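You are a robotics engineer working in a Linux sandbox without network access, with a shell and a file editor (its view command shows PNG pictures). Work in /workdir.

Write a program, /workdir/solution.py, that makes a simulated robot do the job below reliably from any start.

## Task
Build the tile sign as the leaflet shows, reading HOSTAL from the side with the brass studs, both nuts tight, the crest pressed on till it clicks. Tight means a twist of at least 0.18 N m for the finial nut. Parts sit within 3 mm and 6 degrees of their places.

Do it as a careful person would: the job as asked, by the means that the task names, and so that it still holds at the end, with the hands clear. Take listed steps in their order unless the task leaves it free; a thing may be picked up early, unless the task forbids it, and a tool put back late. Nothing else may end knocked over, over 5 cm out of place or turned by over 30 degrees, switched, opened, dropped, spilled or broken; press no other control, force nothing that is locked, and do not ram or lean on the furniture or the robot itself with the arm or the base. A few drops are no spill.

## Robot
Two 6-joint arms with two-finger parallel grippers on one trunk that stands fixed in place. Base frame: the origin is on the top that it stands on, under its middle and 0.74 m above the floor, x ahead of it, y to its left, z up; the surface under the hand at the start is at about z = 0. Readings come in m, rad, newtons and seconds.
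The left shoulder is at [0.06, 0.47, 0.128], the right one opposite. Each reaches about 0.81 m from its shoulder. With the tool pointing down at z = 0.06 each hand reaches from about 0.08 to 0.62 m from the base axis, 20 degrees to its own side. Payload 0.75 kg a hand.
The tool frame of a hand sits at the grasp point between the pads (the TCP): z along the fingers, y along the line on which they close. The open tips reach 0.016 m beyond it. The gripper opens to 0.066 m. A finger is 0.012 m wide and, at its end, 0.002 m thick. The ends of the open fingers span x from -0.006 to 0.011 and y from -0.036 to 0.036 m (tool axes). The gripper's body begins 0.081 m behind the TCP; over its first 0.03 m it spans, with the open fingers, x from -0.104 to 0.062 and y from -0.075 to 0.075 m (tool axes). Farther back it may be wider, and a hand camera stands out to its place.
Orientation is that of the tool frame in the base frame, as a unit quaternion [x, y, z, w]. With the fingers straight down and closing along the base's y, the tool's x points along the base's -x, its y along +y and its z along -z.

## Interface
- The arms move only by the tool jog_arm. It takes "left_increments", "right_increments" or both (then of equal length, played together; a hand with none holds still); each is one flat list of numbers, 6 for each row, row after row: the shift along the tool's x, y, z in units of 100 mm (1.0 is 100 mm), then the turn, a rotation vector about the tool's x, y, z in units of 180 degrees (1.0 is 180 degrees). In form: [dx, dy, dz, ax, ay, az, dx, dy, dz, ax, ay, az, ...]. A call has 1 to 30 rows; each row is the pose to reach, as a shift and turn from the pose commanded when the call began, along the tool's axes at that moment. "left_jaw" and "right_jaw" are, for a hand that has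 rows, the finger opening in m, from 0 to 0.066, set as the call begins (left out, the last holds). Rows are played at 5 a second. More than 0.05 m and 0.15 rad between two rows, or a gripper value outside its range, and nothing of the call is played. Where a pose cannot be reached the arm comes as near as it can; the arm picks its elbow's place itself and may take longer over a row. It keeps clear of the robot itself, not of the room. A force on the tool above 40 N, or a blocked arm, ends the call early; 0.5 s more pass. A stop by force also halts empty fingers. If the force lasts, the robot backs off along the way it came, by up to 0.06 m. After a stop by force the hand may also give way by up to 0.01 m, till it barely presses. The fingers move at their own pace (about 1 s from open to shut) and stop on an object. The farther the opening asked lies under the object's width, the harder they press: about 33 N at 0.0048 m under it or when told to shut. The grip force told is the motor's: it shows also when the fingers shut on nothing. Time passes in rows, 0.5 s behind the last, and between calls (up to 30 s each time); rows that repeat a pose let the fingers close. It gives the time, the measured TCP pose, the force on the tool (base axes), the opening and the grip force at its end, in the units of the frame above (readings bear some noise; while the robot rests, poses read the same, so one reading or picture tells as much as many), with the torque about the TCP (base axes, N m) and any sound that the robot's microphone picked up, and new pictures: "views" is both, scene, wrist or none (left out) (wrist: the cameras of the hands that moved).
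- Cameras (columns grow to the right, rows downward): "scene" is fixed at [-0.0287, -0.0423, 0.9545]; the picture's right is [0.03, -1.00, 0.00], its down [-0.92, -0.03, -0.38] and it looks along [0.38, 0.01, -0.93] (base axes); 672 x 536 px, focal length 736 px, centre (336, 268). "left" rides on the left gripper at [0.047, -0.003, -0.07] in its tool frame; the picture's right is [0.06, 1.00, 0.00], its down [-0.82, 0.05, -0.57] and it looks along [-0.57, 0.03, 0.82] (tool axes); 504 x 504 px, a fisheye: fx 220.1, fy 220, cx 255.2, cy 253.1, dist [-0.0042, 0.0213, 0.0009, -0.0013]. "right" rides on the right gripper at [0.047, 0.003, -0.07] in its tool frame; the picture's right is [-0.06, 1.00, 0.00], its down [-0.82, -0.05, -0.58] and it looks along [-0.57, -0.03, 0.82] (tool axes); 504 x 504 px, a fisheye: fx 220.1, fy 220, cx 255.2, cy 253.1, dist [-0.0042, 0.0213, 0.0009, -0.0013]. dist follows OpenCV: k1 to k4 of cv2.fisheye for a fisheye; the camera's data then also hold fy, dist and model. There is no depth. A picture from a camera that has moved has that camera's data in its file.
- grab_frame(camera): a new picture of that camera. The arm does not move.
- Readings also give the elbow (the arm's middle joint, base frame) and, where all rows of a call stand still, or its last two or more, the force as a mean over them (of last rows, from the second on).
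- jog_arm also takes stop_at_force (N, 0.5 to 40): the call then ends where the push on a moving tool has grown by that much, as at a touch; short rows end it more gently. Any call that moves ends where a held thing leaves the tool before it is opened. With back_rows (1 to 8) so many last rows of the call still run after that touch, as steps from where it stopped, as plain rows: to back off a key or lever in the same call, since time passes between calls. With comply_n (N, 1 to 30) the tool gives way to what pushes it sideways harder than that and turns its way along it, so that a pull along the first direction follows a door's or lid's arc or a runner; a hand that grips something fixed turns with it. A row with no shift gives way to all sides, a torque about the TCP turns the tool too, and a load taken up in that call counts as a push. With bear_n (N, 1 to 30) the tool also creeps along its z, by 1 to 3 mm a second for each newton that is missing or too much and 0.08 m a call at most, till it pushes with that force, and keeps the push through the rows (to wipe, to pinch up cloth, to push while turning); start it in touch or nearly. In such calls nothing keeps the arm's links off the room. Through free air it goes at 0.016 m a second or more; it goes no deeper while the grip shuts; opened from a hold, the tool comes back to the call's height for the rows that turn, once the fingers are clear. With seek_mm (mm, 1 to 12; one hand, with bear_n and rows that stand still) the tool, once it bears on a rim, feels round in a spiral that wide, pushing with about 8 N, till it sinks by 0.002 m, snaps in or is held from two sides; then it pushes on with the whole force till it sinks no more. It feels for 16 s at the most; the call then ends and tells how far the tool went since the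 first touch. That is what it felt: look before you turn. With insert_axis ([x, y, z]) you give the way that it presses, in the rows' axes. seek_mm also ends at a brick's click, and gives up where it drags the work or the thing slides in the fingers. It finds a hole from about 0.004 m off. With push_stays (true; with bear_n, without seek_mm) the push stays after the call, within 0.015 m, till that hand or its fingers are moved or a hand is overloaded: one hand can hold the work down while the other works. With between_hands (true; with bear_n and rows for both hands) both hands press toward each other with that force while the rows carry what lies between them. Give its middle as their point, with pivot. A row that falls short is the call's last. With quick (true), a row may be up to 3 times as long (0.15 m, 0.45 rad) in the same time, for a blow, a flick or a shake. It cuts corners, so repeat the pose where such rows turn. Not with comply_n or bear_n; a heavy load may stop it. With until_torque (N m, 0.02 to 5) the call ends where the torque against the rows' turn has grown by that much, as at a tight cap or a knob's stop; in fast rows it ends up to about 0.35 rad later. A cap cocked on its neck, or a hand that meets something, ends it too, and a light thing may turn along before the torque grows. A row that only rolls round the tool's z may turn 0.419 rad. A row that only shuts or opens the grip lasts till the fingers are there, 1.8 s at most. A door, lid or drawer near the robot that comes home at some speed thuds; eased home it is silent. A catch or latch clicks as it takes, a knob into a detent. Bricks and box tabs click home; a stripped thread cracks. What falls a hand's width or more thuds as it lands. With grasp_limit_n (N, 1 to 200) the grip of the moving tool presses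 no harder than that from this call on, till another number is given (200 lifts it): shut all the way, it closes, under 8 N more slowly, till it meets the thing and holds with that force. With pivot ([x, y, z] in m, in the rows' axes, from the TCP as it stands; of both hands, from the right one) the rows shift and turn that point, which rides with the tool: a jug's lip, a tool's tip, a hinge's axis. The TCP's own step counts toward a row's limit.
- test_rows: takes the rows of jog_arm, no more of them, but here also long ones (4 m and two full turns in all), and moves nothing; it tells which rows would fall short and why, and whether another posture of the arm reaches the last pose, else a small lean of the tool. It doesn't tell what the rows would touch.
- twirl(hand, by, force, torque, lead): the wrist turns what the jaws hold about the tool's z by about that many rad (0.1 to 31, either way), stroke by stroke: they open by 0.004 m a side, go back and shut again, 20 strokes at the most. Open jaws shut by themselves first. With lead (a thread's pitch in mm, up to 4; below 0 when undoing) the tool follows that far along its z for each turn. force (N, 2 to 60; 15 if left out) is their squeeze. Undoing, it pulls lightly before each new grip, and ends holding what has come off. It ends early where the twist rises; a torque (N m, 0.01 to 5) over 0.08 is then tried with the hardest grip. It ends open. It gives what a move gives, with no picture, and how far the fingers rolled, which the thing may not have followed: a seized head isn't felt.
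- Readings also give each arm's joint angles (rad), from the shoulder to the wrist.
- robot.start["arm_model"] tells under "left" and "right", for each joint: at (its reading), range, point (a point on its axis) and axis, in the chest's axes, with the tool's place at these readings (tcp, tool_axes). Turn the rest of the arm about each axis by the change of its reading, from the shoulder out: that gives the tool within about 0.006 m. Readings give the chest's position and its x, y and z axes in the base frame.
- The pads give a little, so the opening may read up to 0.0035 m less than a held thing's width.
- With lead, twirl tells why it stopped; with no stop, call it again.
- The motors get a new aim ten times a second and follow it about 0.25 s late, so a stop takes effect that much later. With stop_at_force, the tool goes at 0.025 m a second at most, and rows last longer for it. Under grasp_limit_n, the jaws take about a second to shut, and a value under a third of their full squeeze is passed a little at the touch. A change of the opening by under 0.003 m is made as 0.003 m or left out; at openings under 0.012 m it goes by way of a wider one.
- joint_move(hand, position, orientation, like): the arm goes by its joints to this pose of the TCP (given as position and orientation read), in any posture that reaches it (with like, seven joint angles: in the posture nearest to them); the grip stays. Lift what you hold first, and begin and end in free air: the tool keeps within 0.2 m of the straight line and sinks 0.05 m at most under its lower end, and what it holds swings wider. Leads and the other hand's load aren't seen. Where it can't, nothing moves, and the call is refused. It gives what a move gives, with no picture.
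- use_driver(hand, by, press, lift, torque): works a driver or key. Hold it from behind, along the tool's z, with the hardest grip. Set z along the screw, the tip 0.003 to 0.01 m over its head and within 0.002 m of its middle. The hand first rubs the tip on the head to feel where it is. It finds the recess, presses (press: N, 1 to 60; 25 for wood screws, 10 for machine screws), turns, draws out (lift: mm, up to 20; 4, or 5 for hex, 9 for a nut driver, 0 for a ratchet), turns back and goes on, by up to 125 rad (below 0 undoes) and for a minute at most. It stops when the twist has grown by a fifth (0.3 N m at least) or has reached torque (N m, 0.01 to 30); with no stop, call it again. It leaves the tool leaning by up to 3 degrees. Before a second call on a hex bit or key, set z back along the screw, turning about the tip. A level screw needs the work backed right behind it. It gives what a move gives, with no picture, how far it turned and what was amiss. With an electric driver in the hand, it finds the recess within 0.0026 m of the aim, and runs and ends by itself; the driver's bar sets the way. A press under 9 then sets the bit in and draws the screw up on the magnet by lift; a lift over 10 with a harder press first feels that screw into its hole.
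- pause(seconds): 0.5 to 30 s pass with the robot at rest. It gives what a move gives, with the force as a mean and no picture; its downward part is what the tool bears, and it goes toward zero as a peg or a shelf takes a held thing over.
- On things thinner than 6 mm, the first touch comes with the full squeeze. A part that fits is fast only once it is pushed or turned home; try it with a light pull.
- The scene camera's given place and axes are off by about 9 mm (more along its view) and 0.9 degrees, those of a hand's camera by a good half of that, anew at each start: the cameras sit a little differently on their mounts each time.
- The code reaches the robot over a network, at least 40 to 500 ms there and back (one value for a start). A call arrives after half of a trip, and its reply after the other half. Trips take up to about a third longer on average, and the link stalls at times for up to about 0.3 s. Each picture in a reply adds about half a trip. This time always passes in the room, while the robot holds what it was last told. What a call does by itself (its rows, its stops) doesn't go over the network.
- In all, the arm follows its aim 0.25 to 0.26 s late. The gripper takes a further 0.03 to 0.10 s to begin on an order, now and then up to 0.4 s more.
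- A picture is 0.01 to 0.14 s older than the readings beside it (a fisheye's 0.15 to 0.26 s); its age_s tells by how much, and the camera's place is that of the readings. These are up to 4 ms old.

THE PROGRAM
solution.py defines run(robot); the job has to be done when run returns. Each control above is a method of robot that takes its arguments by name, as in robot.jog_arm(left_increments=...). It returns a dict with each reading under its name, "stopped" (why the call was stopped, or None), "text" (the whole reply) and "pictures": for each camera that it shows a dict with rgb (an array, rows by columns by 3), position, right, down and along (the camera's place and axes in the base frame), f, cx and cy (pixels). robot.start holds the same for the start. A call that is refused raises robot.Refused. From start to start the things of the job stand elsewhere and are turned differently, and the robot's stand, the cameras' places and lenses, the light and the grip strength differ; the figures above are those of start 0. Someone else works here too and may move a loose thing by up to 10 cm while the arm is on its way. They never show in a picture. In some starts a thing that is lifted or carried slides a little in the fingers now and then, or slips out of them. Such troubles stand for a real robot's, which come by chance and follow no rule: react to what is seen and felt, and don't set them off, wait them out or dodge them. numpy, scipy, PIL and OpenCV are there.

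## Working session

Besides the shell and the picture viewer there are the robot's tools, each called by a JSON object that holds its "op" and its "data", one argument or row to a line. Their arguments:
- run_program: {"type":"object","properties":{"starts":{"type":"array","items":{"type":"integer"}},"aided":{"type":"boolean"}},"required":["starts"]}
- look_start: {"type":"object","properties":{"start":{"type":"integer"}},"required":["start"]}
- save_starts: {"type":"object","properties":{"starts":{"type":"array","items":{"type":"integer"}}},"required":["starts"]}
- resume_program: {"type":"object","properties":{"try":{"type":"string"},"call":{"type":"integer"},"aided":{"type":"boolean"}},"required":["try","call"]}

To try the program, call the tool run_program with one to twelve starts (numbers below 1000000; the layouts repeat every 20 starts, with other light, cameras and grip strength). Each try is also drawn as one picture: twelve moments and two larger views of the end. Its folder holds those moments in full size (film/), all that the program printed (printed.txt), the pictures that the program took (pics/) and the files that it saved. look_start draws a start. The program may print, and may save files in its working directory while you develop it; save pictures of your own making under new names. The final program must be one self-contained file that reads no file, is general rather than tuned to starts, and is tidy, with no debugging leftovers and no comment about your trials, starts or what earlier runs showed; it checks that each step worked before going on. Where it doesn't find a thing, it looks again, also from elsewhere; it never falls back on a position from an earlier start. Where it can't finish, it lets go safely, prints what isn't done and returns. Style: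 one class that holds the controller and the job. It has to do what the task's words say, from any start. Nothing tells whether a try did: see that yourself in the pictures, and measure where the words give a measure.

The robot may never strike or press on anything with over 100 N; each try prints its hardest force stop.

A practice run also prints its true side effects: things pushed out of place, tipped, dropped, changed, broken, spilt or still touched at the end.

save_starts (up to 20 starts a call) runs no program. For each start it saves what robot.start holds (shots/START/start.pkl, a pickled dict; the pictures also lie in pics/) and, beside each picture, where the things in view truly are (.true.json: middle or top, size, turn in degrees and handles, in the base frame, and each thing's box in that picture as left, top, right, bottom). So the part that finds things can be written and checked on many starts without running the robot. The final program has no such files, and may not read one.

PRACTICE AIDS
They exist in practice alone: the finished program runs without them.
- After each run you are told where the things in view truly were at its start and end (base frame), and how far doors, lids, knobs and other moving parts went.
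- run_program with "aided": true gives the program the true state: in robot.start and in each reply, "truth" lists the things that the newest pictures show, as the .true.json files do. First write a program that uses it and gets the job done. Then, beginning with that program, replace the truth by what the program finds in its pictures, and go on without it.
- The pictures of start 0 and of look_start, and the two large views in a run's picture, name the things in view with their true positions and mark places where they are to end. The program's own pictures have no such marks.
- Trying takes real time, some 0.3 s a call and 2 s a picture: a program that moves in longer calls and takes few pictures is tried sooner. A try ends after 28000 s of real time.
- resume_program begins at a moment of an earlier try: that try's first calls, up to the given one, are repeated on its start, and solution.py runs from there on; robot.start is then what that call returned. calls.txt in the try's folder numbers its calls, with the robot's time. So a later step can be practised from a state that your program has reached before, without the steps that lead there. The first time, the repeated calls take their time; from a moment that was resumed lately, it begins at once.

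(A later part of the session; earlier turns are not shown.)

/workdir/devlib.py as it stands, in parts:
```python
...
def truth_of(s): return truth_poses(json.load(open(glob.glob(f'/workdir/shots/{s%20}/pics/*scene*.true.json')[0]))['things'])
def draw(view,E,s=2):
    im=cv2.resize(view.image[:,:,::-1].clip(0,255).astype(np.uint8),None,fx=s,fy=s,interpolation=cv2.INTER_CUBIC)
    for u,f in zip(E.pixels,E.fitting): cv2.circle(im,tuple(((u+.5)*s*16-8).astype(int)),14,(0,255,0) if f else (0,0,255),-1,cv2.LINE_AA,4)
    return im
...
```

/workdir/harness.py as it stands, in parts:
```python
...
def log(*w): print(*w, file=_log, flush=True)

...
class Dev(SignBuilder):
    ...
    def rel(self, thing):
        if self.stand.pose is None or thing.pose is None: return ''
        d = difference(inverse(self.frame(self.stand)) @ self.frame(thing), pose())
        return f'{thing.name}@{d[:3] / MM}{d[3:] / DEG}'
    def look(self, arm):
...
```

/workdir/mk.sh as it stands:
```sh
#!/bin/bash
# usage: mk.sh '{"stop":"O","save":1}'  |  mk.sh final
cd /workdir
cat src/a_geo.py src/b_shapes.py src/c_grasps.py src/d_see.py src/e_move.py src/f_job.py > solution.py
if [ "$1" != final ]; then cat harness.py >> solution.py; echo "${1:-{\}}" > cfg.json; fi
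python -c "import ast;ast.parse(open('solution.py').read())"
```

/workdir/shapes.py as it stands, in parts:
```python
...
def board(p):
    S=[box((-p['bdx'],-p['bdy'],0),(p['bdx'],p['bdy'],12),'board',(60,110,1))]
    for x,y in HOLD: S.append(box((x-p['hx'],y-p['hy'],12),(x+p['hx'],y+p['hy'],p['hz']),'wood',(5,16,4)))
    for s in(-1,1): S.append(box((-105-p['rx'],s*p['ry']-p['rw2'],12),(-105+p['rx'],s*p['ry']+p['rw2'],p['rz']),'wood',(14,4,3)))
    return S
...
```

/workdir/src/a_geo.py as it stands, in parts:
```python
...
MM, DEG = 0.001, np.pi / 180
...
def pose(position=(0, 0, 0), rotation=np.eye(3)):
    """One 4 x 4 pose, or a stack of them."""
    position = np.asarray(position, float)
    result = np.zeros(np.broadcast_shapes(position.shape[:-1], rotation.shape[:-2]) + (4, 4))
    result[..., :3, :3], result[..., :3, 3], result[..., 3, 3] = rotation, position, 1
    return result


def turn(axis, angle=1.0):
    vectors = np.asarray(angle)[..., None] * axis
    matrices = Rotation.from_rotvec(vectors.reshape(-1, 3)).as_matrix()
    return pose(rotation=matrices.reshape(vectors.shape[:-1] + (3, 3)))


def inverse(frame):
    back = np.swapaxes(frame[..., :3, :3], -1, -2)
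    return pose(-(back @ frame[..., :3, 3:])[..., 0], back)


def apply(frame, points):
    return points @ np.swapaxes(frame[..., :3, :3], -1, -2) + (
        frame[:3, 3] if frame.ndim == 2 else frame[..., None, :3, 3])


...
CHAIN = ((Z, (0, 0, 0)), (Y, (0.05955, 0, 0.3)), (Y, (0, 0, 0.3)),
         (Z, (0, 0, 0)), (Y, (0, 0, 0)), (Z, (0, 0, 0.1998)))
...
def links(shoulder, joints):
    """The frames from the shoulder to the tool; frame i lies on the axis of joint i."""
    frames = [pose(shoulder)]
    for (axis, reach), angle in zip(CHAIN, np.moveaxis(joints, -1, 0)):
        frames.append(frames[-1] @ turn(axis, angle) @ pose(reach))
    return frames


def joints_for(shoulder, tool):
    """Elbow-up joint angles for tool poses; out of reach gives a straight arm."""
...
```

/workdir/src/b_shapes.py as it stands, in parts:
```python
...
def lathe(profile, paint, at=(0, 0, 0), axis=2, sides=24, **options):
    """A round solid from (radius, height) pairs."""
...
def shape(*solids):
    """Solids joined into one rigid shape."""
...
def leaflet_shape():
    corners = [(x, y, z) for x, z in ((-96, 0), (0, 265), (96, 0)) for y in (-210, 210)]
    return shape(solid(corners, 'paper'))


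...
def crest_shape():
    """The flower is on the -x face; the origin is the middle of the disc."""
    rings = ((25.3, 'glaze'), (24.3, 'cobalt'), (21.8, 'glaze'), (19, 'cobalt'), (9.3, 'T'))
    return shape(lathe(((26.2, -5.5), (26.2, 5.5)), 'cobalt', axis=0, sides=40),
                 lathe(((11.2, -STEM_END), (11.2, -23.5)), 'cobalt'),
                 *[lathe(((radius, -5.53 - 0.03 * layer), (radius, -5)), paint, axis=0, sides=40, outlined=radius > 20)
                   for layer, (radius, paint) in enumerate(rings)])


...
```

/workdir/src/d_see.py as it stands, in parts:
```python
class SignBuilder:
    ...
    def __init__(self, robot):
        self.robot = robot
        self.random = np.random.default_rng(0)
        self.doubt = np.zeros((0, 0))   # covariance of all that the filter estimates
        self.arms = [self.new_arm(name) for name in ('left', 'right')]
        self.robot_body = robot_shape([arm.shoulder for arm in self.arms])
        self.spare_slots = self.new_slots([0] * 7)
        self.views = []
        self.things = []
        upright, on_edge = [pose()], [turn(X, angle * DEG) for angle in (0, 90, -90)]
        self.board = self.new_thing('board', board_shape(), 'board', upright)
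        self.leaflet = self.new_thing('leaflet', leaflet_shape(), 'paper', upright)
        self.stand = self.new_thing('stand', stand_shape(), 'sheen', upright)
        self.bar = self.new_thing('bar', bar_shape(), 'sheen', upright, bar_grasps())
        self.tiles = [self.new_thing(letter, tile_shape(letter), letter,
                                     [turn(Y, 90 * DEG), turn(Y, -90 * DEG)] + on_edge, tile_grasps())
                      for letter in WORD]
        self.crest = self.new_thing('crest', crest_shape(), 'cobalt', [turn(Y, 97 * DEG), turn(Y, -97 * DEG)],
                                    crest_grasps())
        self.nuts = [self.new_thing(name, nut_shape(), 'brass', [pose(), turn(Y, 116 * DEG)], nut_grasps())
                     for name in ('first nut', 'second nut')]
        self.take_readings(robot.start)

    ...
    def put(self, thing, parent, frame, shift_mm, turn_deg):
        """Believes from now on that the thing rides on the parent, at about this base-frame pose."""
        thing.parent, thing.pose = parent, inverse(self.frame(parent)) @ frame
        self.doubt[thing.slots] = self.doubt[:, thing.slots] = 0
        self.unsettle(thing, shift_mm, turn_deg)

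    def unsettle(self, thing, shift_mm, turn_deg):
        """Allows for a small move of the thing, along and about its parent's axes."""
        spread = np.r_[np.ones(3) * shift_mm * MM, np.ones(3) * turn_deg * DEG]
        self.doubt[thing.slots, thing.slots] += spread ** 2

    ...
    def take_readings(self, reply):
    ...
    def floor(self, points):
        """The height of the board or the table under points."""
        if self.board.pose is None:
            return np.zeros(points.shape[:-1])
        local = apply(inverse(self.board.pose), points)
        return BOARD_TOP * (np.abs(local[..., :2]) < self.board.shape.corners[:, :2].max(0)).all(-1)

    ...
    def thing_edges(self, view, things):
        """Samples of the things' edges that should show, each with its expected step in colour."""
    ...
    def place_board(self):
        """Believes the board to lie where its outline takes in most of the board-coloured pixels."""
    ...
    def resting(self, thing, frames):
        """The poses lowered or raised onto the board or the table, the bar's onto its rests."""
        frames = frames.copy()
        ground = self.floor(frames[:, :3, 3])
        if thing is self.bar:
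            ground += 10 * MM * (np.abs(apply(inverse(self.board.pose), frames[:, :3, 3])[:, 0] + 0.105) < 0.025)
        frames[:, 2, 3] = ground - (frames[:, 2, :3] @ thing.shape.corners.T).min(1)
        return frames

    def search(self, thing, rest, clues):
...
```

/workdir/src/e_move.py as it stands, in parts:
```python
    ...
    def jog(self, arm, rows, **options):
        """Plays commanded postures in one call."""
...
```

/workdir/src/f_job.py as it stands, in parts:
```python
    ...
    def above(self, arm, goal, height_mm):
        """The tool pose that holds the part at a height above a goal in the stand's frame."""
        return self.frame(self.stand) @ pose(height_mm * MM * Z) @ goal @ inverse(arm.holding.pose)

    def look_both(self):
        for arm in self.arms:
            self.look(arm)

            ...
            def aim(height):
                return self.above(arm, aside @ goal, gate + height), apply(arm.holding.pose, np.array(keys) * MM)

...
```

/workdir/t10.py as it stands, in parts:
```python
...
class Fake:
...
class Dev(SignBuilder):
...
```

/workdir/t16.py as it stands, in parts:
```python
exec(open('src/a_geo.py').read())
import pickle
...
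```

View /workdir/v/a.jpg

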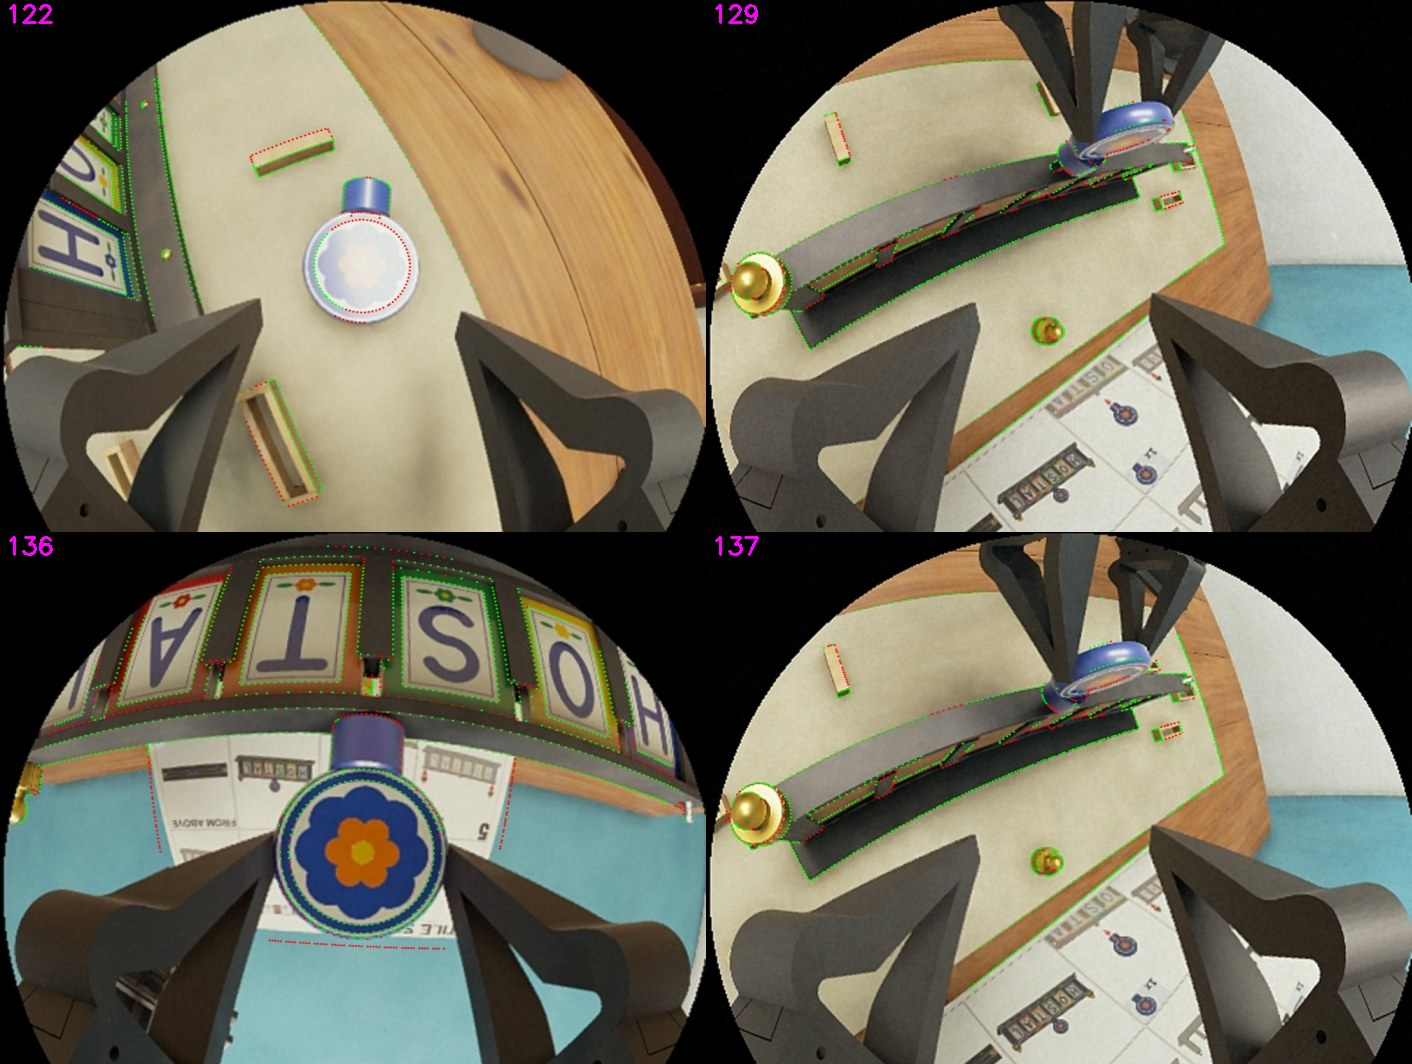

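```bash
cd /workdir; python - <<'EOF'
import json,glob
for s in range(20):
    for t in json.load(open(glob.glob(f'shots/{s}/pics/*scene*.true.json')[0]))['things']:
        if 'crest' in t['name']: print(s,{k:v for k,v in t.items() if k not in('name','box')})
EOF
ls runs/020_start0/pics | tail -4; python - <<'EOF'
import cv2,glob
f=sorted(glob.glob('/workdir/runs/020_start0/pics/*right.png'))[-1]
im=cv2.imread(f)[70:150,220:330]
a=cv2.resize(im,None,fx=7,fy=7,interpolation=cv2.INTER_CUBIC)
f=sorted(glob.glob('/workdir/runs/020_start0/film/*'))[-1]; print(f)
cv2.imwrite('/workdir/v/a.jpg',a)
EOF
```

```text
0 {'centre': [0.452, 0.073, 0.022], 'size': [0.055, 0.024, 0.07], 'yaw': -149.0, 'tilt': 97, 'foot_top_z': [0.006, 0.038]}
1 {'centre': [0.481, -0.369, 0.022], 'size': [0.055, 0.024, 0.07], 'yaw': 172.0, 'tilt': 97, 'foot_top_z': [0.006, 0.038]}
2 {'centre': [0.448, -0.162, 0.022], 'size': [0.055, 0.024, 0.07], 'yaw': 63.0, 'tilt': 97, 'foot_top_z': [0.006, 0.038]}
3 {'centre': [0.446, 0.034, 0.022], 'size': [0.055, 0.024, 0.07], 'yaw': -37.0, 'tilt': 97, 'foot_top_z': [0.006, 0.038]}
4 {'centre': [0.46, -0.345, 0.022], 'size': [0.055, 0.024, 0.07], 'yaw': -27.0, 'tilt': 97, 'foot_top_z': [0.006, 0.038]}
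5 {'centre': [0.406, 0.109, 0.022], 'size': [0.055, 0.024, 0.07], 'yaw': -102.0, 'tilt': 97, 'foot_top_z': [0.006, 0.038]}
6 {'centre': [0.468, 0.127, 0.022], 'size': [0.055, 0.024, 0.07], 'yaw': 74.0, 'tilt': 97, 'foot_top_z': [0.006, 0.038]}
7 {'centre': [0.507, -0.29, 0.021], 'size': [0.055, 0.024, 0.07], 'yaw': 101.0, 'tilt': 100, 'foot_top_z': [0.001, 0.04]}
8 {'centre': [0.495, -0.186, 0.022], 'size': [0.055, 0.024, 0.07], 'yaw': 100.0, 'tilt': 97, 'foot_top_z': [0.006, 0.038]}
9 {'centre': [0.446, -0.315, 0.022], 'size': [0.055, 0.024, 0.07], 'yaw': -172.0, 'tilt': 97, 'foot_top_z': [0.006, 0.038]}
10 {'centre': [0.434, -0.125, 0.022], 'size': [0.055, 0.024, 0.07], 'yaw': -117.0, 'tilt': 97, 'foot_top_z': [0.006, 0.038]}
11 {'centre': [0.288, -0.362, 0.022], 'size': [0.055, 0.024, 0.07], 'yaw': 137.0, 'tilt': 97, 'foot_top_z': [0.006, 0.038]}
12 {'centre': [0.453, -0.303, 0.022], 'size': [0.055, 0.024, 0.07], 'yaw': -47.0, 'tilt': 97, 'foot_top_z': [0.006, 0.038]}
13 {'centre': [0.487, -0.099, 0.022], 'size': [0.055, 0.024, 0.07], 'yaw': -167.0, 'tilt': 97, 'foot_top_z': [0.005, 0.038]}
14 {'centre': [0.462, 0.129, 0.022], 'size': [0.055, 0.024, 0.07], 'yaw': 96.0, 'tilt': 97, 'foot_top_z': [0.006, 0.038]}
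15 {'centre': [0.195, -0.059, 0.017], 'size': [0.055, 0.024, 0.07], 'yaw': 120.0, 'tilt': 82, 'foot_top_z': [-0.002, 0.035]}
16 {'centre': [0.431, -0.334, 0.022], 'size': [0.055, 0.024, 0.07], 'yaw': 134.0, 'tilt': 97, 'foot_top_z': [0.006, 0.038]}
17 {'centre': [0.476, 0.037, 0.022], 'size': [0.055, 0.024, 0.07], 'yaw': -137.0, 'tilt': 97, 'foot_top_z': [0.006, 0.038]}
18 {'centre': [0.445, 0.008, 0.022], 'size': [0.055, 0.024, 0.07], 'yaw': 89.0, 'tilt': 97, 'foot_top_z': [0.006, 0.038]}
19 {'centre': [0.457, -0.22, 0.022], 'size': [0.055, 0.024, 0.07], 'yaw': -171.0, 'tilt': 97, 'foot_top_z': [0.006, 0.038]}
478_left.json
478_left.png
479_right.json
479_right.png
/workdir/runs/020_start0/film/11_761s.png
```

View /workdir/v/a.jpg

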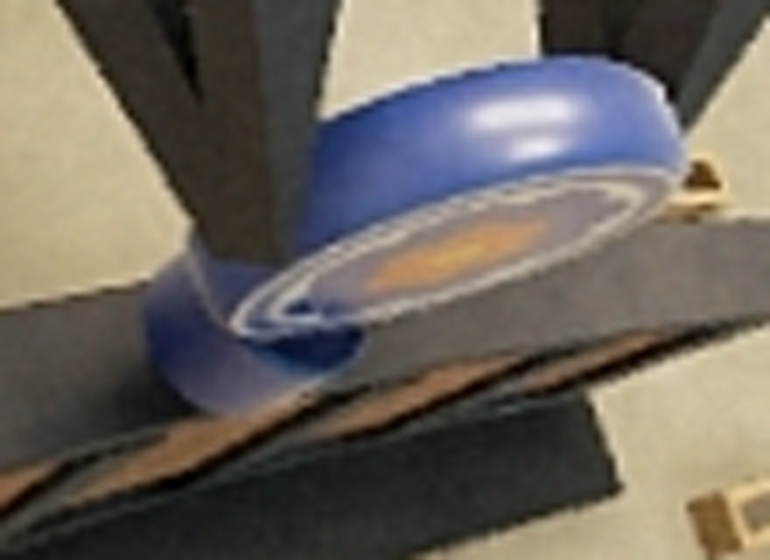

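```bash
cd /workdir; cat > p_crest2.py <<'EOF'
crest = b.crest; arm = b.arms[0]
base = b.above(arm, b.goal, 0)
start = arm.aim.copy()
for h in range(1, 10):
    frames = links(arm.shoulder, start)
    tool = pose(-h * 4 * MM * Z) @ frames[-1]
    r = b.jog(arm, np.array([joints_for(arm.shoulder, tool)] * 3))
    log(h * 4, 'F', np.array(r['left_wrist_force']), r.get('left_mean force'), 'T', np.array(r['left_wrist_torque']) * 1000, 'dq', (arm.joints - arm.aim) * 1000, b.rel(crest), [k for k in r if not k.startswith(('left', 'right'))])
    if h % 3 == 0:
        b.unsettle(crest, (0.5, 0.2, 0.5), (0.2, 1, 0.2)); b.look_both()
r = b.jog(arm, np.array([start] * 3))
b.look_both()
EOF
./mk.sh '{"save":1,"resume":"020_start0/ck_on.pkl","probe":"p_crest2.py"}'
```

```text
(no output)
```

{"op": "resume_program", "data": {
  "try": "020_start0",
  "call": 426
}}

```text
start 0: the program ran to its end; ended at 781 s after 18 calls; force stops 0; side effects: ts crest is still touched; picture: runs/021_start0/film.png
truly, at the start (base frame, m): sign stand middle [0.356, -0.013, 0.067], turned -90.0 degrees; blue letter tile middle [0.355, 0.327, 0.05], turned -90.0 degrees; yellow letter tile middle [0.407, -0.268, 0.05], turned -90.0 degrees; green letter tile middle [0.357, -0.353, 0.05], turned -90.0 degrees; orange letter tile middle [0.305, 0.242, 0.05], turned -90.0 degrees; red letter tile middle [0.405, 0.242, 0.05], turned -90.0 degrees; purple letter tile middle [0.307, -0.268, 0.05], turned -90.0 degrees; top bar middle [0.246, -0.014, 0.032], turned -90.0 degrees; finial nut middle [0.479, -0.019, 0.027], turned 121.0 degrees; finial nut middle [0.253, -0.342, 0.027], turned 8.0 degrees; flower crest middle [0.452, 0.073, 0.022], turned -149.0 degrees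; beige work board middle [0.351, -0.013, 0.013], turned -90.0 degrees; tile sign leaflet middle [0.642, -0.049, 0.133], turned -88.0 degrees
truly, at the end (base frame, m): sign stand middle [0.356, -0.014, 0.067], turned -90.0 degrees; blue letter tile middle [0.356, 0.126, 0.066], turned -90.0 degrees; yellow letter tile middle [0.356, 0.071, 0.066], turned -90.0 degrees; green letter tile middle [0.356, 0.014, 0.066], turned -89.0 degrees; orange letter tile middle [0.357, -0.042, 0.066], turned -90.0 degrees; red letter tile middle [0.357, -0.097, 0.066], turned -90.0 degrees; purple letter tile middle [0.357, -0.155, 0.066], turned -89.0 degrees; top bar middle [0.356, -0.015, 0.114], turned -90.0 degrees; finial nut middle [0.479, -0.019, 0.027], turned 121.0 degrees; finial nut middle [0.357, -0.191, 0.125], turned -10.0 degrees; flower crest middle [0.356, -0.015, 0.145], turned 89.0 degrees; beige work board middle [0.351, -0.013, 0.013], turned -90.0 degrees; tile sign leaflet middle [0.642, -0.049, 0.133], turned -88.0 degrees
calls 444 looks 145 real 20
```

```bash
cd /workdir; cat runs/021_start0/log.txt | sed 's/  */ /g; s/\[ /[/g; s/ \]/]/g' | cut -c1-260 | grep -v '^end'
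```

```text
4 F [-3.2 -0.1 5.7] [-3.42, 1.09, 4.81] T [90. 140. 50.] dq [-5.5 3.8 -5.7 -6. 5.9 7.4] crest@[-1.2 -1.3 140.9][-0.4 -1. 0.3] ['stopped', 'text', 'clock', 'chest position', 'chest axes', 'pictures']
8 F [-2.8 0.2 8.2] [-3.48, 0.27, 8.52] T [100. 60. 70.] dq [-7.3 -0.4 -5.2 3.4 8.4 7.2] crest@[-1.2 -1.5 140.7][-0.4 -1.6 0.1] ['stopped', 'text', 'clock', 'chest position', 'chest axes', 'pictures']
12 F [-4.7 3.1 10.2] [-4.93, 3.42, 9.67] T [260. 100. 120.] dq [-7.9 -4.6 -11.3 1.4 14.7 14.6] crest@[-1.3 -1.4 140.9][-0.5 -1.7 0.2] ['stopped', 'text', 'clock', 'chest position', 'chest axes', 'pictures']
 #430 look138 l stand:77/261 H:57/21 crest:81/281 crest@[-1.5 -1.3 140.9][-0.7 -1.4 0.2]
 #431 look139 r stand:75/250 crest:51/61 crest@[-1.2 -1.3 140.8][-0.6 -0.8 0.3]
16 F [-4.4 3.3 11.1] [-5.66, 3.71, 11.91] T [330. 80. 180.] dq [-9. -9.1 -12.3 7.1 17.9 15.8] crest@[-1. -1.3 140.8][-0.7 -1.3 0.2] ['stopped', 'text', 'clock', 'chest position', 'chest axes', 'pictures']
20 F [-6.3 4.3 14.] [-5.92, 4.87, 14.03] T [450. 30. 170.] dq [-10.2 -14.2 -12.5 12.9 21.1 16.6] crest@[-1. -1.3 140.7][-0.8 -1.7 0.1] ['stopped', 'text', 'clock', 'chest position', 'chest axes', 'pictures']
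24 F [-6.4 5.9 15.6] [-7.3, 5.74, 16.59] T [530. 70. 210.] dq [-10.8 -19.3 -13.1 17.5 23.8 18.7] crest@[-0.7 -1.3 140.6][-0.9 -2.1 0.1] ['stopped', 'text', 'clock', 'chest position', 'chest axes', 'pictures']
 #435 look140 l stand:79/239 crest:80/282 crest@[-1.3 -1.1 140.7][-0.9 -1.5 0.1]
 #436 look141 r stand:75/247 crest:53/60 crest@[-1. -1. 140.7][-0.9 -0.6 0.2]
28 F [-7.9 6.8 17.8] [-8.02, 6.9, 18.67] T [570. 20. 230.] dq [-11.2 -23.7 -15. 21. 27.5 19.9] crest@[-0.7 -1. 140.4][-1. -0.9 0.2] ['stopped', 'text', 'clock', 'chest position', 'chest axes', 'pictures']
 #438 jog_arm {'heard': 'snap'} | left joints allow a turn about the tool's z of: [4.887, -1.047] / heard: snap
32 F [-9.1 9. 20.5] [-8.1, 7.8, 19.48] T [630. -110. 280.] dq [-12.1 -28.1 -15.2 23.6 31.4 22.5] crest@[-0.8 -0.7 139.5][-1.1 -1.2 0.2] ['stopped', 'text', 'clock', 'chest position', 'chest axes', 'heard', 'pictures']
36 F [-8.8 6.9 21.6] [-9.09, 8.11, 21.19] T [840. -20. 440.] dq [-12.9 -32.9 -17.5 25.5 35.6 24.8] crest@[-0.7 -0.7 139.4][-1.2 -1.4 0.3] ['stopped', 'text', 'clock', 'chest position', 'chest axes', 'pictures']
 #440 look142 l stand:79/226 crest:82/272 crest@[-1. -0.7 139.7][-1.2 -1.3 0.3]
 #441 look143 r stand:75/248 crest:58/62 crest@[-0.8 -0.7 139.6][-1.2 -0.5 0.2]
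 #443 look144 l stand:80/287 crest:82/278 crest@[-1.6 -1. 139.7][-0.7 2. 0.4]
 #444 look145 r stand:75/240 S:56/16 crest:27/67 crest@[-1.7 -1. 139.8][-0.7 1.8 0.3]
```

```bash
cd /workdir; cat > t17.py <<'EOF'
import re,pickle
exec(open('src/a_geo.py').read())
np.set_printoptions(suppress=True,precision=2,linewidth=170)
import sys,types
import solution as S
n,state=pickle.load(open('runs/020_start0/ck_on.pkl','rb'))
arm=state['arms'][0]
frames=links(arm.shoulder,arm.joints)
tcp=frames[-1][:3,3]
J=np.array([np.r_[np.cross(f[:3,:3]@a,tcp-f[:3,3]),f[:3,:3]@a] for (a,_),f in zip(CHAIN,frames)])
rows=[]
for l in open('runs/021_start0/log.txt'):
    if re.match(r'\d+ F',l):
        v=[np.array(x.replace(',',' ').split(),float) for x in re.findall(r'\[([-\d\., ]+)\]',l)]
        rows.append(np.r_[J@np.r_[v[1],v[2]/1000],v[3]/1000])
rows=np.array(rows)
print(rows[:,:6])
for i in range(6): print(i,np.polyfit(rows[:,6+i],rows[:,i],1))
EOF
python t17.py
```

```text
[[ -1.3  -2.5  -1.1   0.3   0.3   0. ]
 [ -1.6  -4.5  -2.5   1.    0.3   0. ]
 [ -1.3  -5.1  -2.    0.9   1.    0.2]
 [ -1.5  -6.2  -2.6   1.2   1.2   0.2]
 [ -1.4  -7.3  -3.    1.6   1.6   0.3]
 [ -1.7  -8.6  -3.5   1.8   1.9   0.3]
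 [ -1.8  -9.7  -3.9   2.1   2.2   0.4]
 [ -1.5 -10.2  -4.    2.3   2.5   0.4]
 [ -1.7 -10.9  -4.2   2.4   2.8   0.5]]
0 [47.3 -1.1]
1 [223.4  -4. ]
2 [212.9  -0.4]
3 [63.5  0.7]
4 [86.9 -0.3]
5 [25.4 -0.2]
```

```bash
cd /workdir; python - <<'EOF'
import json,glob
for t in json.load(open(glob.glob(f'shots/0/pics/*scene*.true.json')[0]))['things']: print(t['name'],t['size'],t['foot_top_z'])
for s in range(20):
    T=json.load(open(glob.glob(f'shots/{s}/pics/*scene*.true.json')[0]))['things']
    g=lambda n:[(t['centre'][:2],t['yaw']) for t in T if n in t['name']]
    print(s,'board',g('board'),'leaf',g('leaflet'),'stand',g('stand'),'nuts',[x[0] for x in g('nut')])
EOF
cat t10.py
```

```text
sign stand [0.384, 0.07, 0.109] [0.012, 0.121]
blue letter tile [0.05, 0.008, 0.075] [0.012, 0.087]
yellow letter tile [0.05, 0.008, 0.075] [0.012, 0.087]
green letter tile [0.05, 0.008, 0.075] [0.012, 0.087]
orange letter tile [0.05, 0.008, 0.075] [0.012, 0.087]
red letter tile [0.05, 0.008, 0.075] [0.012, 0.087]
purple letter tile [0.05, 0.008, 0.075] [0.012, 0.087]
top bar [0.38, 0.02, 0.019] [0.022, 0.041]
finial nut [0.026, 0.026, 0.03] [0.012, 0.042]
finial nut [0.026, 0.026, 0.03] [0.012, 0.042]
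flower crest [0.055, 0.024, 0.07] [0.006, 0.038]
beige work board [0.84, 0.33, 0.026] [0.0, 0.026]
tile sign leaflet [0.42, 0.193, 0.265] [0.0, 0.265]
0 board [([0.351, -0.013], -90.0)] leaf [([0.642, -0.049], -88.0)] stand [([0.356, -0.013], -90.0)] nuts [[0.479, -0.019], [0.253, -0.342]]
1 board [([0.361, -0.089], -89.0)] leaf [([0.64, -0.1], -90.0)] stand [([0.366, -0.089], -89.0)] nuts [[0.314, 0.286], [0.451, -0.049]]
2 board [([0.337, 0.027], -93.0)] leaf [([0.644, 0.066], -89.0)] stand [([0.342, 0.027], -93.0)] nuts [[0.283, 0.209], [0.317, -0.256]]
3 board [([0.36, -0.065], -91.0)] leaf [([0.64, -0.1], -90.0)] stand [([0.365, -0.065], -91.0)] nuts [[0.284, 0.227], [0.495, -0.152]]
4 board [([0.358, -0.129], -91.0)] leaf [([0.647, -0.077], -91.0)] stand [([0.363, -0.129], -91.0)] nuts [[0.369, 0.328], [0.256, -0.434]]
5 board [([0.324, 0.082], -93.0)] leaf [([0.636, 0.116], -88.0)] stand [([0.329, 0.081], -93.0)] nuts [[0.473, 0.295], [0.413, -0.18]]
6 board [([0.345, 0.045], -88.0)] leaf [([0.647, 0.013], -90.0)] stand [([0.335, 0.052], 97.0)] nuts [[0.19, 0.263], [0.375, -0.182]]
7 board [([0.358, -0.035], -91.0)] leaf [([0.64, 0.0], -90.0)] stand [([0.363, -0.035], -91.0)] nuts [[0.227, 0.237], [0.478, 0.052]]
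8 board [([0.366, -0.1], -90.0)] leaf [([0.645, 0.033], -89.0)] stand [([0.371, -0.1], -90.0)] nuts [[0.247, 0.225], [0.268, -0.406]]
9 board [([0.341, 0.034], -89.0)] leaf [([0.638, 0.016], -91.0)] stand [([0.346, 0.034], -89.0)] nuts [[0.422, 0.066], [0.251, -0.33]]
10 board [([0.34, 0.082], -91.0)] leaf [([0.635, 0.018], -91.0)] stand [([0.345, 0.081], -91.0)] nuts [[0.422, 0.087], [0.203, -0.18]]
11 board [([0.36, -0.013], -90.0)] leaf [([0.64, 0.0], -90.0)] stand [([0.417, -0.025], -85.0)] nuts [[0.372, 0.387], [0.208, -0.109]]
12 board [([0.354, 0.025], -89.0)] leaf [([0.641, 0.009], -90.0)] stand [([0.359, 0.025], -89.0)] nuts [[0.199, 0.113], [0.276, -0.226]]
13 board [([0.359, 0.029], -90.0)] leaf [([0.64, 0.05], -90.0)] stand [([0.364, 0.029], -90.0)] nuts [[0.407, 0.446], [0.167, 0.017]]
14 board [([0.362, -0.091], -90.0)] leaf [([0.64, -0.1], -90.0)] stand [([0.367, -0.091], -90.0)] nuts [[0.405, 0.247], [0.162, -0.076]]
15 board [([0.37, 0.0], -90.0)] leaf [([0.644, -0.019], -91.0)] stand [([0.375, 0.0], -90.0)] nuts [[0.487, 0.003], [0.381, -0.392]]
16 board [([0.361, 0.012], -89.0)] leaf [([0.64, 0.0], -90.0)] stand [([0.366, 0.012], -89.0)] nuts [[0.492, -0.061], [0.215, 0.075]]
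17 board [([0.348, 0.001], -87.0)] leaf [([0.64, 0.0], -90.0)] stand [([0.353, 0.002], -87.0)] nuts [[0.194, 0.089], [0.474, -0.038]]
18 board [([0.341, -0.081], -88.0)] leaf [([0.641, -0.108], -92.0)] stand [([0.346, -0.081], -88.0)] nuts [[0.458, 0.149], [0.345, -0.54]]
19 board [([0.343, -0.012], -90.0)] leaf [([0.629, 0.002], -88.0)] stand [([0.302, 0.009], -89.0)] nuts [[0.378, 0.136], [0.397, 0.061]]
exec(''.join(open(f'src/{f}.py').read() for f in('a_geo','b_shapes','d_see'))+open('devlib.py').read())
class Fake:
    def grab_frame(self,camera): return self.r
class Dev(SignBuilder):
    def judge(self,E): self.E=E; SignBuilder.judge(E)
    def note(self,*w):
        if len(sys.argv)==2: print('     ',*w)
for s in map(int,sys.argv[1:]):
    L=pickle.load(open(f'runs/009_start{s}/log.pkl','rb')); rb=Fake(); rb.start=L[0][2]
    b=Dev(rb); T=truth_of(s); t=time.time()
    def see(i):
        k,h,r=L[i]; rb.r=r; b.take_readings(r); return b.look(b.arms[h=='right'])
    see(1);see(2); b.place_board(); print(difference(b.board.pose,T['board']),round(time.time()-t,1)); b.views=[]
    print(s,[(see(i),int(b.board.support*100))[1] for i in range(1,11)],difference(b.board.pose,T['board'])[:3])
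    for th in b.things[1:]:
        ok=b.find(th,b.views)
        if ok:
            F=T['board']@th.pose
            d=min((difference(F,T[n]) for n in T if n[-3:]==th.name[-3:]),key=lambda d:np.linalg.norm(d[:3]))
            print(th.name,(d[:3]*1000).round().astype(int),(d[3:]/DEG).round().astype(int),end='; ')
        else: print(th.name,'NO',end='; ')
    print(round(time.time()-t))
    ims=[]
    for i in range(1,11):
        v=see(i); ims.append(draw(v,b.E)[:600])
    cv2.imwrite('v/a.jpg',np.vstack([np.hstack([ims[0],ims[3]]),np.hstack([ims[4],ims[9]])]))
    out=[]
    for th in (b.nuts[1],b.crest,b.tiles[0],b.tiles[1],b.tiles[3],b.bar):
        dup=Record(**vars(th)); b.things.append(dup); ok=b.find(dup,b.views); b.things.pop()
        if ok: out.append(th.name)
    print('  false:',out)
```

```bash
cd /workdir; cp -r src src_v1; python - <<'EOF'
import re
def sub(path, old, new, count=1):
    s=open(path).read(); assert old in s, (path, old); open(path,'w').write(s.replace(old,new,count))
sub('src/b_shapes.py', "((-96, 0), (0, 265), (96, 0))", "((-96, 0), (38, 265), (96, 0))")
sub('src/b_shapes.py', '''    """The flower is on the -x face; the origin is the middle of the disc."""''', '''    """Both faces show the flower; the origin is the middle of the disc."""''')
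sub('src/b_shapes.py', '''                 *[lathe(((radius, -5.53 - 0.03 * layer), (radius, -5)), paint, axis=0, sides=40, outlined=radius > 20)
                   for layer, (radius, paint) in enumerate(rings)])''', '''                 *[lathe(((radius, -5.53 - 0.03 * layer), (radius, 5.53 + 0.03 * layer)), paint, axis=0, sides=40,
                         outlined=radius > 20) for layer, (radius, paint) in enumerate(rings)])''')
sub('src/d_see.py', "[turn(Y, 97 * DEG), turn(Y, -97 * DEG)]", "[turn(Y, 97 * DEG), turn(Y, 82 * DEG)]")
sub('src/d_see.py', '''        frames = frames.copy()
        ground = self.floor(frames[:, :3, 3])
        if thing is self.bar:
            ground += 10 * MM * (np.abs(apply(inverse(self.board.pose), frames[:, :3, 3])[:, 0] + 0.105) < 0.025)
        frames[:, 2, 3] = ground - (frames[:, 2, :3] @ thing.shape.corners.T).min(1)
        return frames
''', '''        corners = apply(frames, thing.shape.corners[::1 + len(thing.shape.corners) // 250])
        lift = (self.floor(corners) - corners[..., 2]).max(1)
        if thing is self.bar:
            lift += 10 * MM * (np.abs(apply(inverse(self.board.pose), frames[:, :3, 3])[:, 0] + 0.105) < 0.025)
        return pose(np.outer(lift, Z)) @ frames
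''')
EOF
sed -i 's/^    out=\[\]$/    print("  sup",[(t.name,int(100*t.support),t.samples) for t in b.known()]); continue\n    out=[]/' t10.py; python t10.py 13 15 4 2>&1 | cut -c1-600
```

```text
Traceback (most recent call last):
  File "/workdir/t10.py", line 10, in <module>
    b=Dev(rb); T=truth_of(s); t=time.time()
  File "<string>", line 430, in __init__
NameError: name 'bar_grasps' is not defined
```

View /workdir/v/a.jpg

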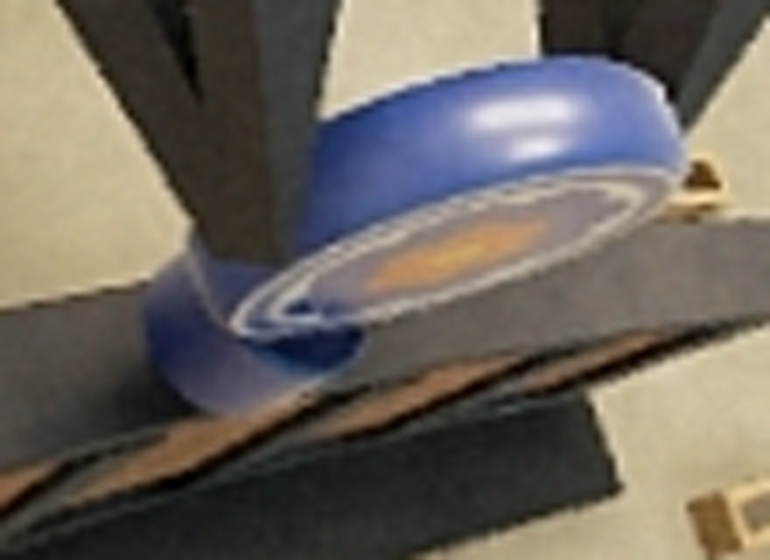

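```bash
cd /workdir; sed -i "s/('a_geo','b_shapes','d_see')/('a_geo','b_shapes','c_grasps','d_see')/" t10.py; python t10.py 15 4 13 2>&1 | cut -c1-600
```

```text
[0.016 0.001 0.    0.    0.    0.013] 0.7
15 [77, 79, 75, 49, 70, 64, 74, 58, 80, 70] [0.002 0.001 0.   ]
leaflet NO; stand [0 0 1] [0 0 0]; bar [-1  0  1] [  1   0 180]; H [-1  0  0] [0 0 0]; O [ 1  0 -1] [0 0 1]; S [0 0 0] [0 0 0]; T [ 1  0 -1] [ 0 -1  0]; A [ 0  0 -1] [0 0 0]; L [0 0 0] [0 0 0]; crest [0 0 0] [-4 -1  0]; first nut [1 0 1] [   2   -1 -121]; second nut [0 0 1] [   1    0 -155]; 17
  sup [('board', 89, 338), ('stand', 98, 456), ('bar', 76, 113), ('H', 0, 0), ('O', 88, 60), ('S', 100, 77), ('T', 0, 0), ('A', 0, 0), ('L', 94, 86), ('crest', 0, 0), ('first nut', 90, 30), ('second nut', 94, 51)]
[0.001 0.002 0.    0.    0.    0.024] 0.5
4 [84, 79, 75, 77, 65, 82, 83, 64, 67, 63] [ 0.004 -0.002  0.   ]
leaflet [  3 -21   1] [   0    0 -179]; stand [0 0 1] [0 0 0]; bar [-1  0  0] [0 1 0]; H [-2 -1 -1] [0 0 0]; O [2 1 0] [ 0  0 -1]; S [ 2 -1  0] [ 0  0 -1]; T [-2  0 -1] [0 0 0]; A [-2  1 -1] [0 0 0]; L [ 1 -1 -1] [0 0 1]; crest [ 3  1 -1] [0 0 0]; first nut [ 3 -1  0] [  -1   -3 -136]; second nut [  7 -10   0] [ 3 -2 69]; 15
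  sup [('board', 93, 264), ('leaflet', 21, 120), ('stand', 95, 741), ('bar', 97, 188), ('H', 0, 0), ('O', 96, 64), ('S', 86, 101), ('T', 0, 0), ('A', 47, 17), ('L', 81, 97), ('crest', 82, 47), ('first nut', 87, 65), ('second nut', 0, 0)]
[-0.007 -0.002  0.     0.     0.     0.001] 0.5
13 [74, 81, 77, 60, 75, 67, 78, 65, 64, 76] [ 0.003 -0.     0.   ]
leaflet NO; stand [0 0 1] [0 0 0]; bar NO; H [3 0 0] [ 0 -1  0]; O [-1 -1  0] [0 0 1]; S [-2  0 -1] [0 0 0]; T [1 0 0] [0 0 0]; A [ 2 -1  0] [0 0 0]; L [-1  0 -1] [ 0  0 -1]; crest [-2 -1  2] [0 2 0]; first nut [ 3 -1  0] [ -1  -5 138]; second nut [25 -4 -1] [  -3    1 -166]; 14
  sup [('board', 96, 310), ('stand', 94, 443), ('H', 0, 0), ('O', 100, 58), ('S', 98, 78), ('T', 0, 0), ('A', 0, 0), ('L', 84, 97), ('crest', 79, 39), ('first nut', 0, 0), ('second nut', 0, 0)]
```

View /workdir/v/a.jpg

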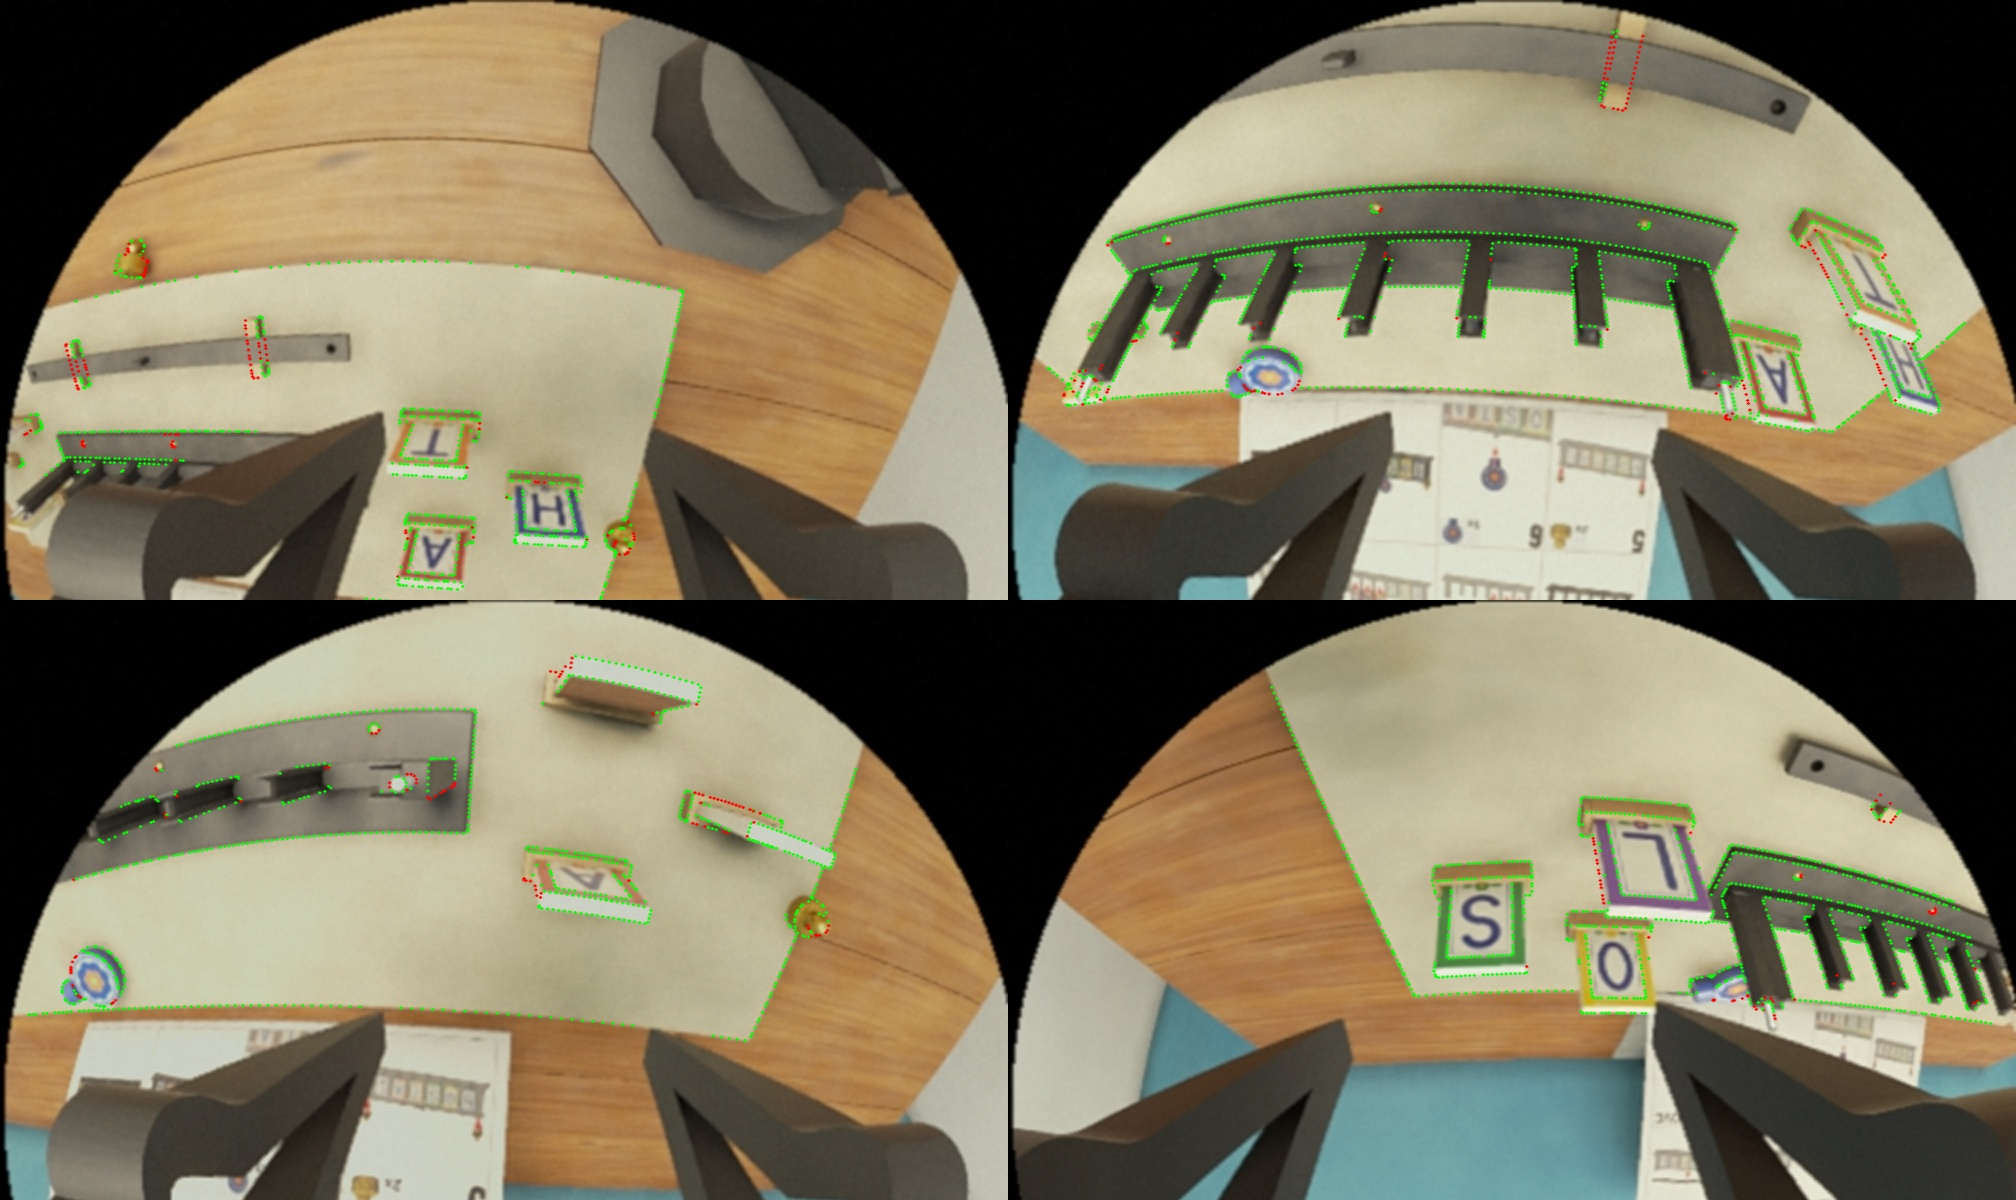

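```bash
cd /workdir; python t10.py 13 2>&1 | grep -E "bar|leaf" | cut -c1-200; cat > t18.py <<'EOF'
exec(open('t10.py').read().split('for s in map')[0])
ims=[]
for s in (15,13):
    L=pickle.load(open(f'runs/009_start{s}/log.pkl','rb')); rb=Fake(); rb.start=L[0][2]
    b=Dev(rb); T=truth_of(s)
    def see(i):
        k,h,r=L[i]; rb.r=r; b.take_readings(r); return b.look(b.arms[h=='right'])
    see(1);see(2); b.place_board(); b.views=[]
    for i in range(1,11): see(i)
    b.put(b.leaflet,b.board,b.board.pose@inverse(T['board'])@T['leaflet'],0,0)
    for k in (3,5,8):
        v=b.views[k]; E=b.thing_edges(v,[b.leaflet]); E.fitting=np.zeros(len(E.pixels),bool)
        ims.append(draw(v,E,1.3)[150:])
    print(v.image[370:400,200:300].mean((0,1)))
cv2.imwrite('v/a.jpg',np.vstack([np.hstack(ims[:3]),np.hstack(ims[3:])]))
EOF
python t18.py
```

```text
      leaflet [ 0.634  0.025 -0.001] [-0.002  0.001  1.   ] 123 304 0.59
      leaflet [ 0.654  0.023 -0.005] [-0.002 -0.001  1.   ] 118 390 0.63
leaflet NO;       stand [0.367 0.029 0.013] [0.002 0.003 1.   ] 2487 2632 0.51
stand [0 0 1] [0 0 0];       bar [ 0.558  0.044 -0.002] [0.001 0.007 1.   ] 169 482 0.72
      bar [ 0.557  0.024 -0.001] [-0.002  0.001  1.   ] 197 539 0.62
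bar NO;       H [0.365 0.369 0.012] [0.011 0.008 1.   ] 274 307 0.41
[116.392 160.378 171.151]
[112.592 168.924 172.619]
```

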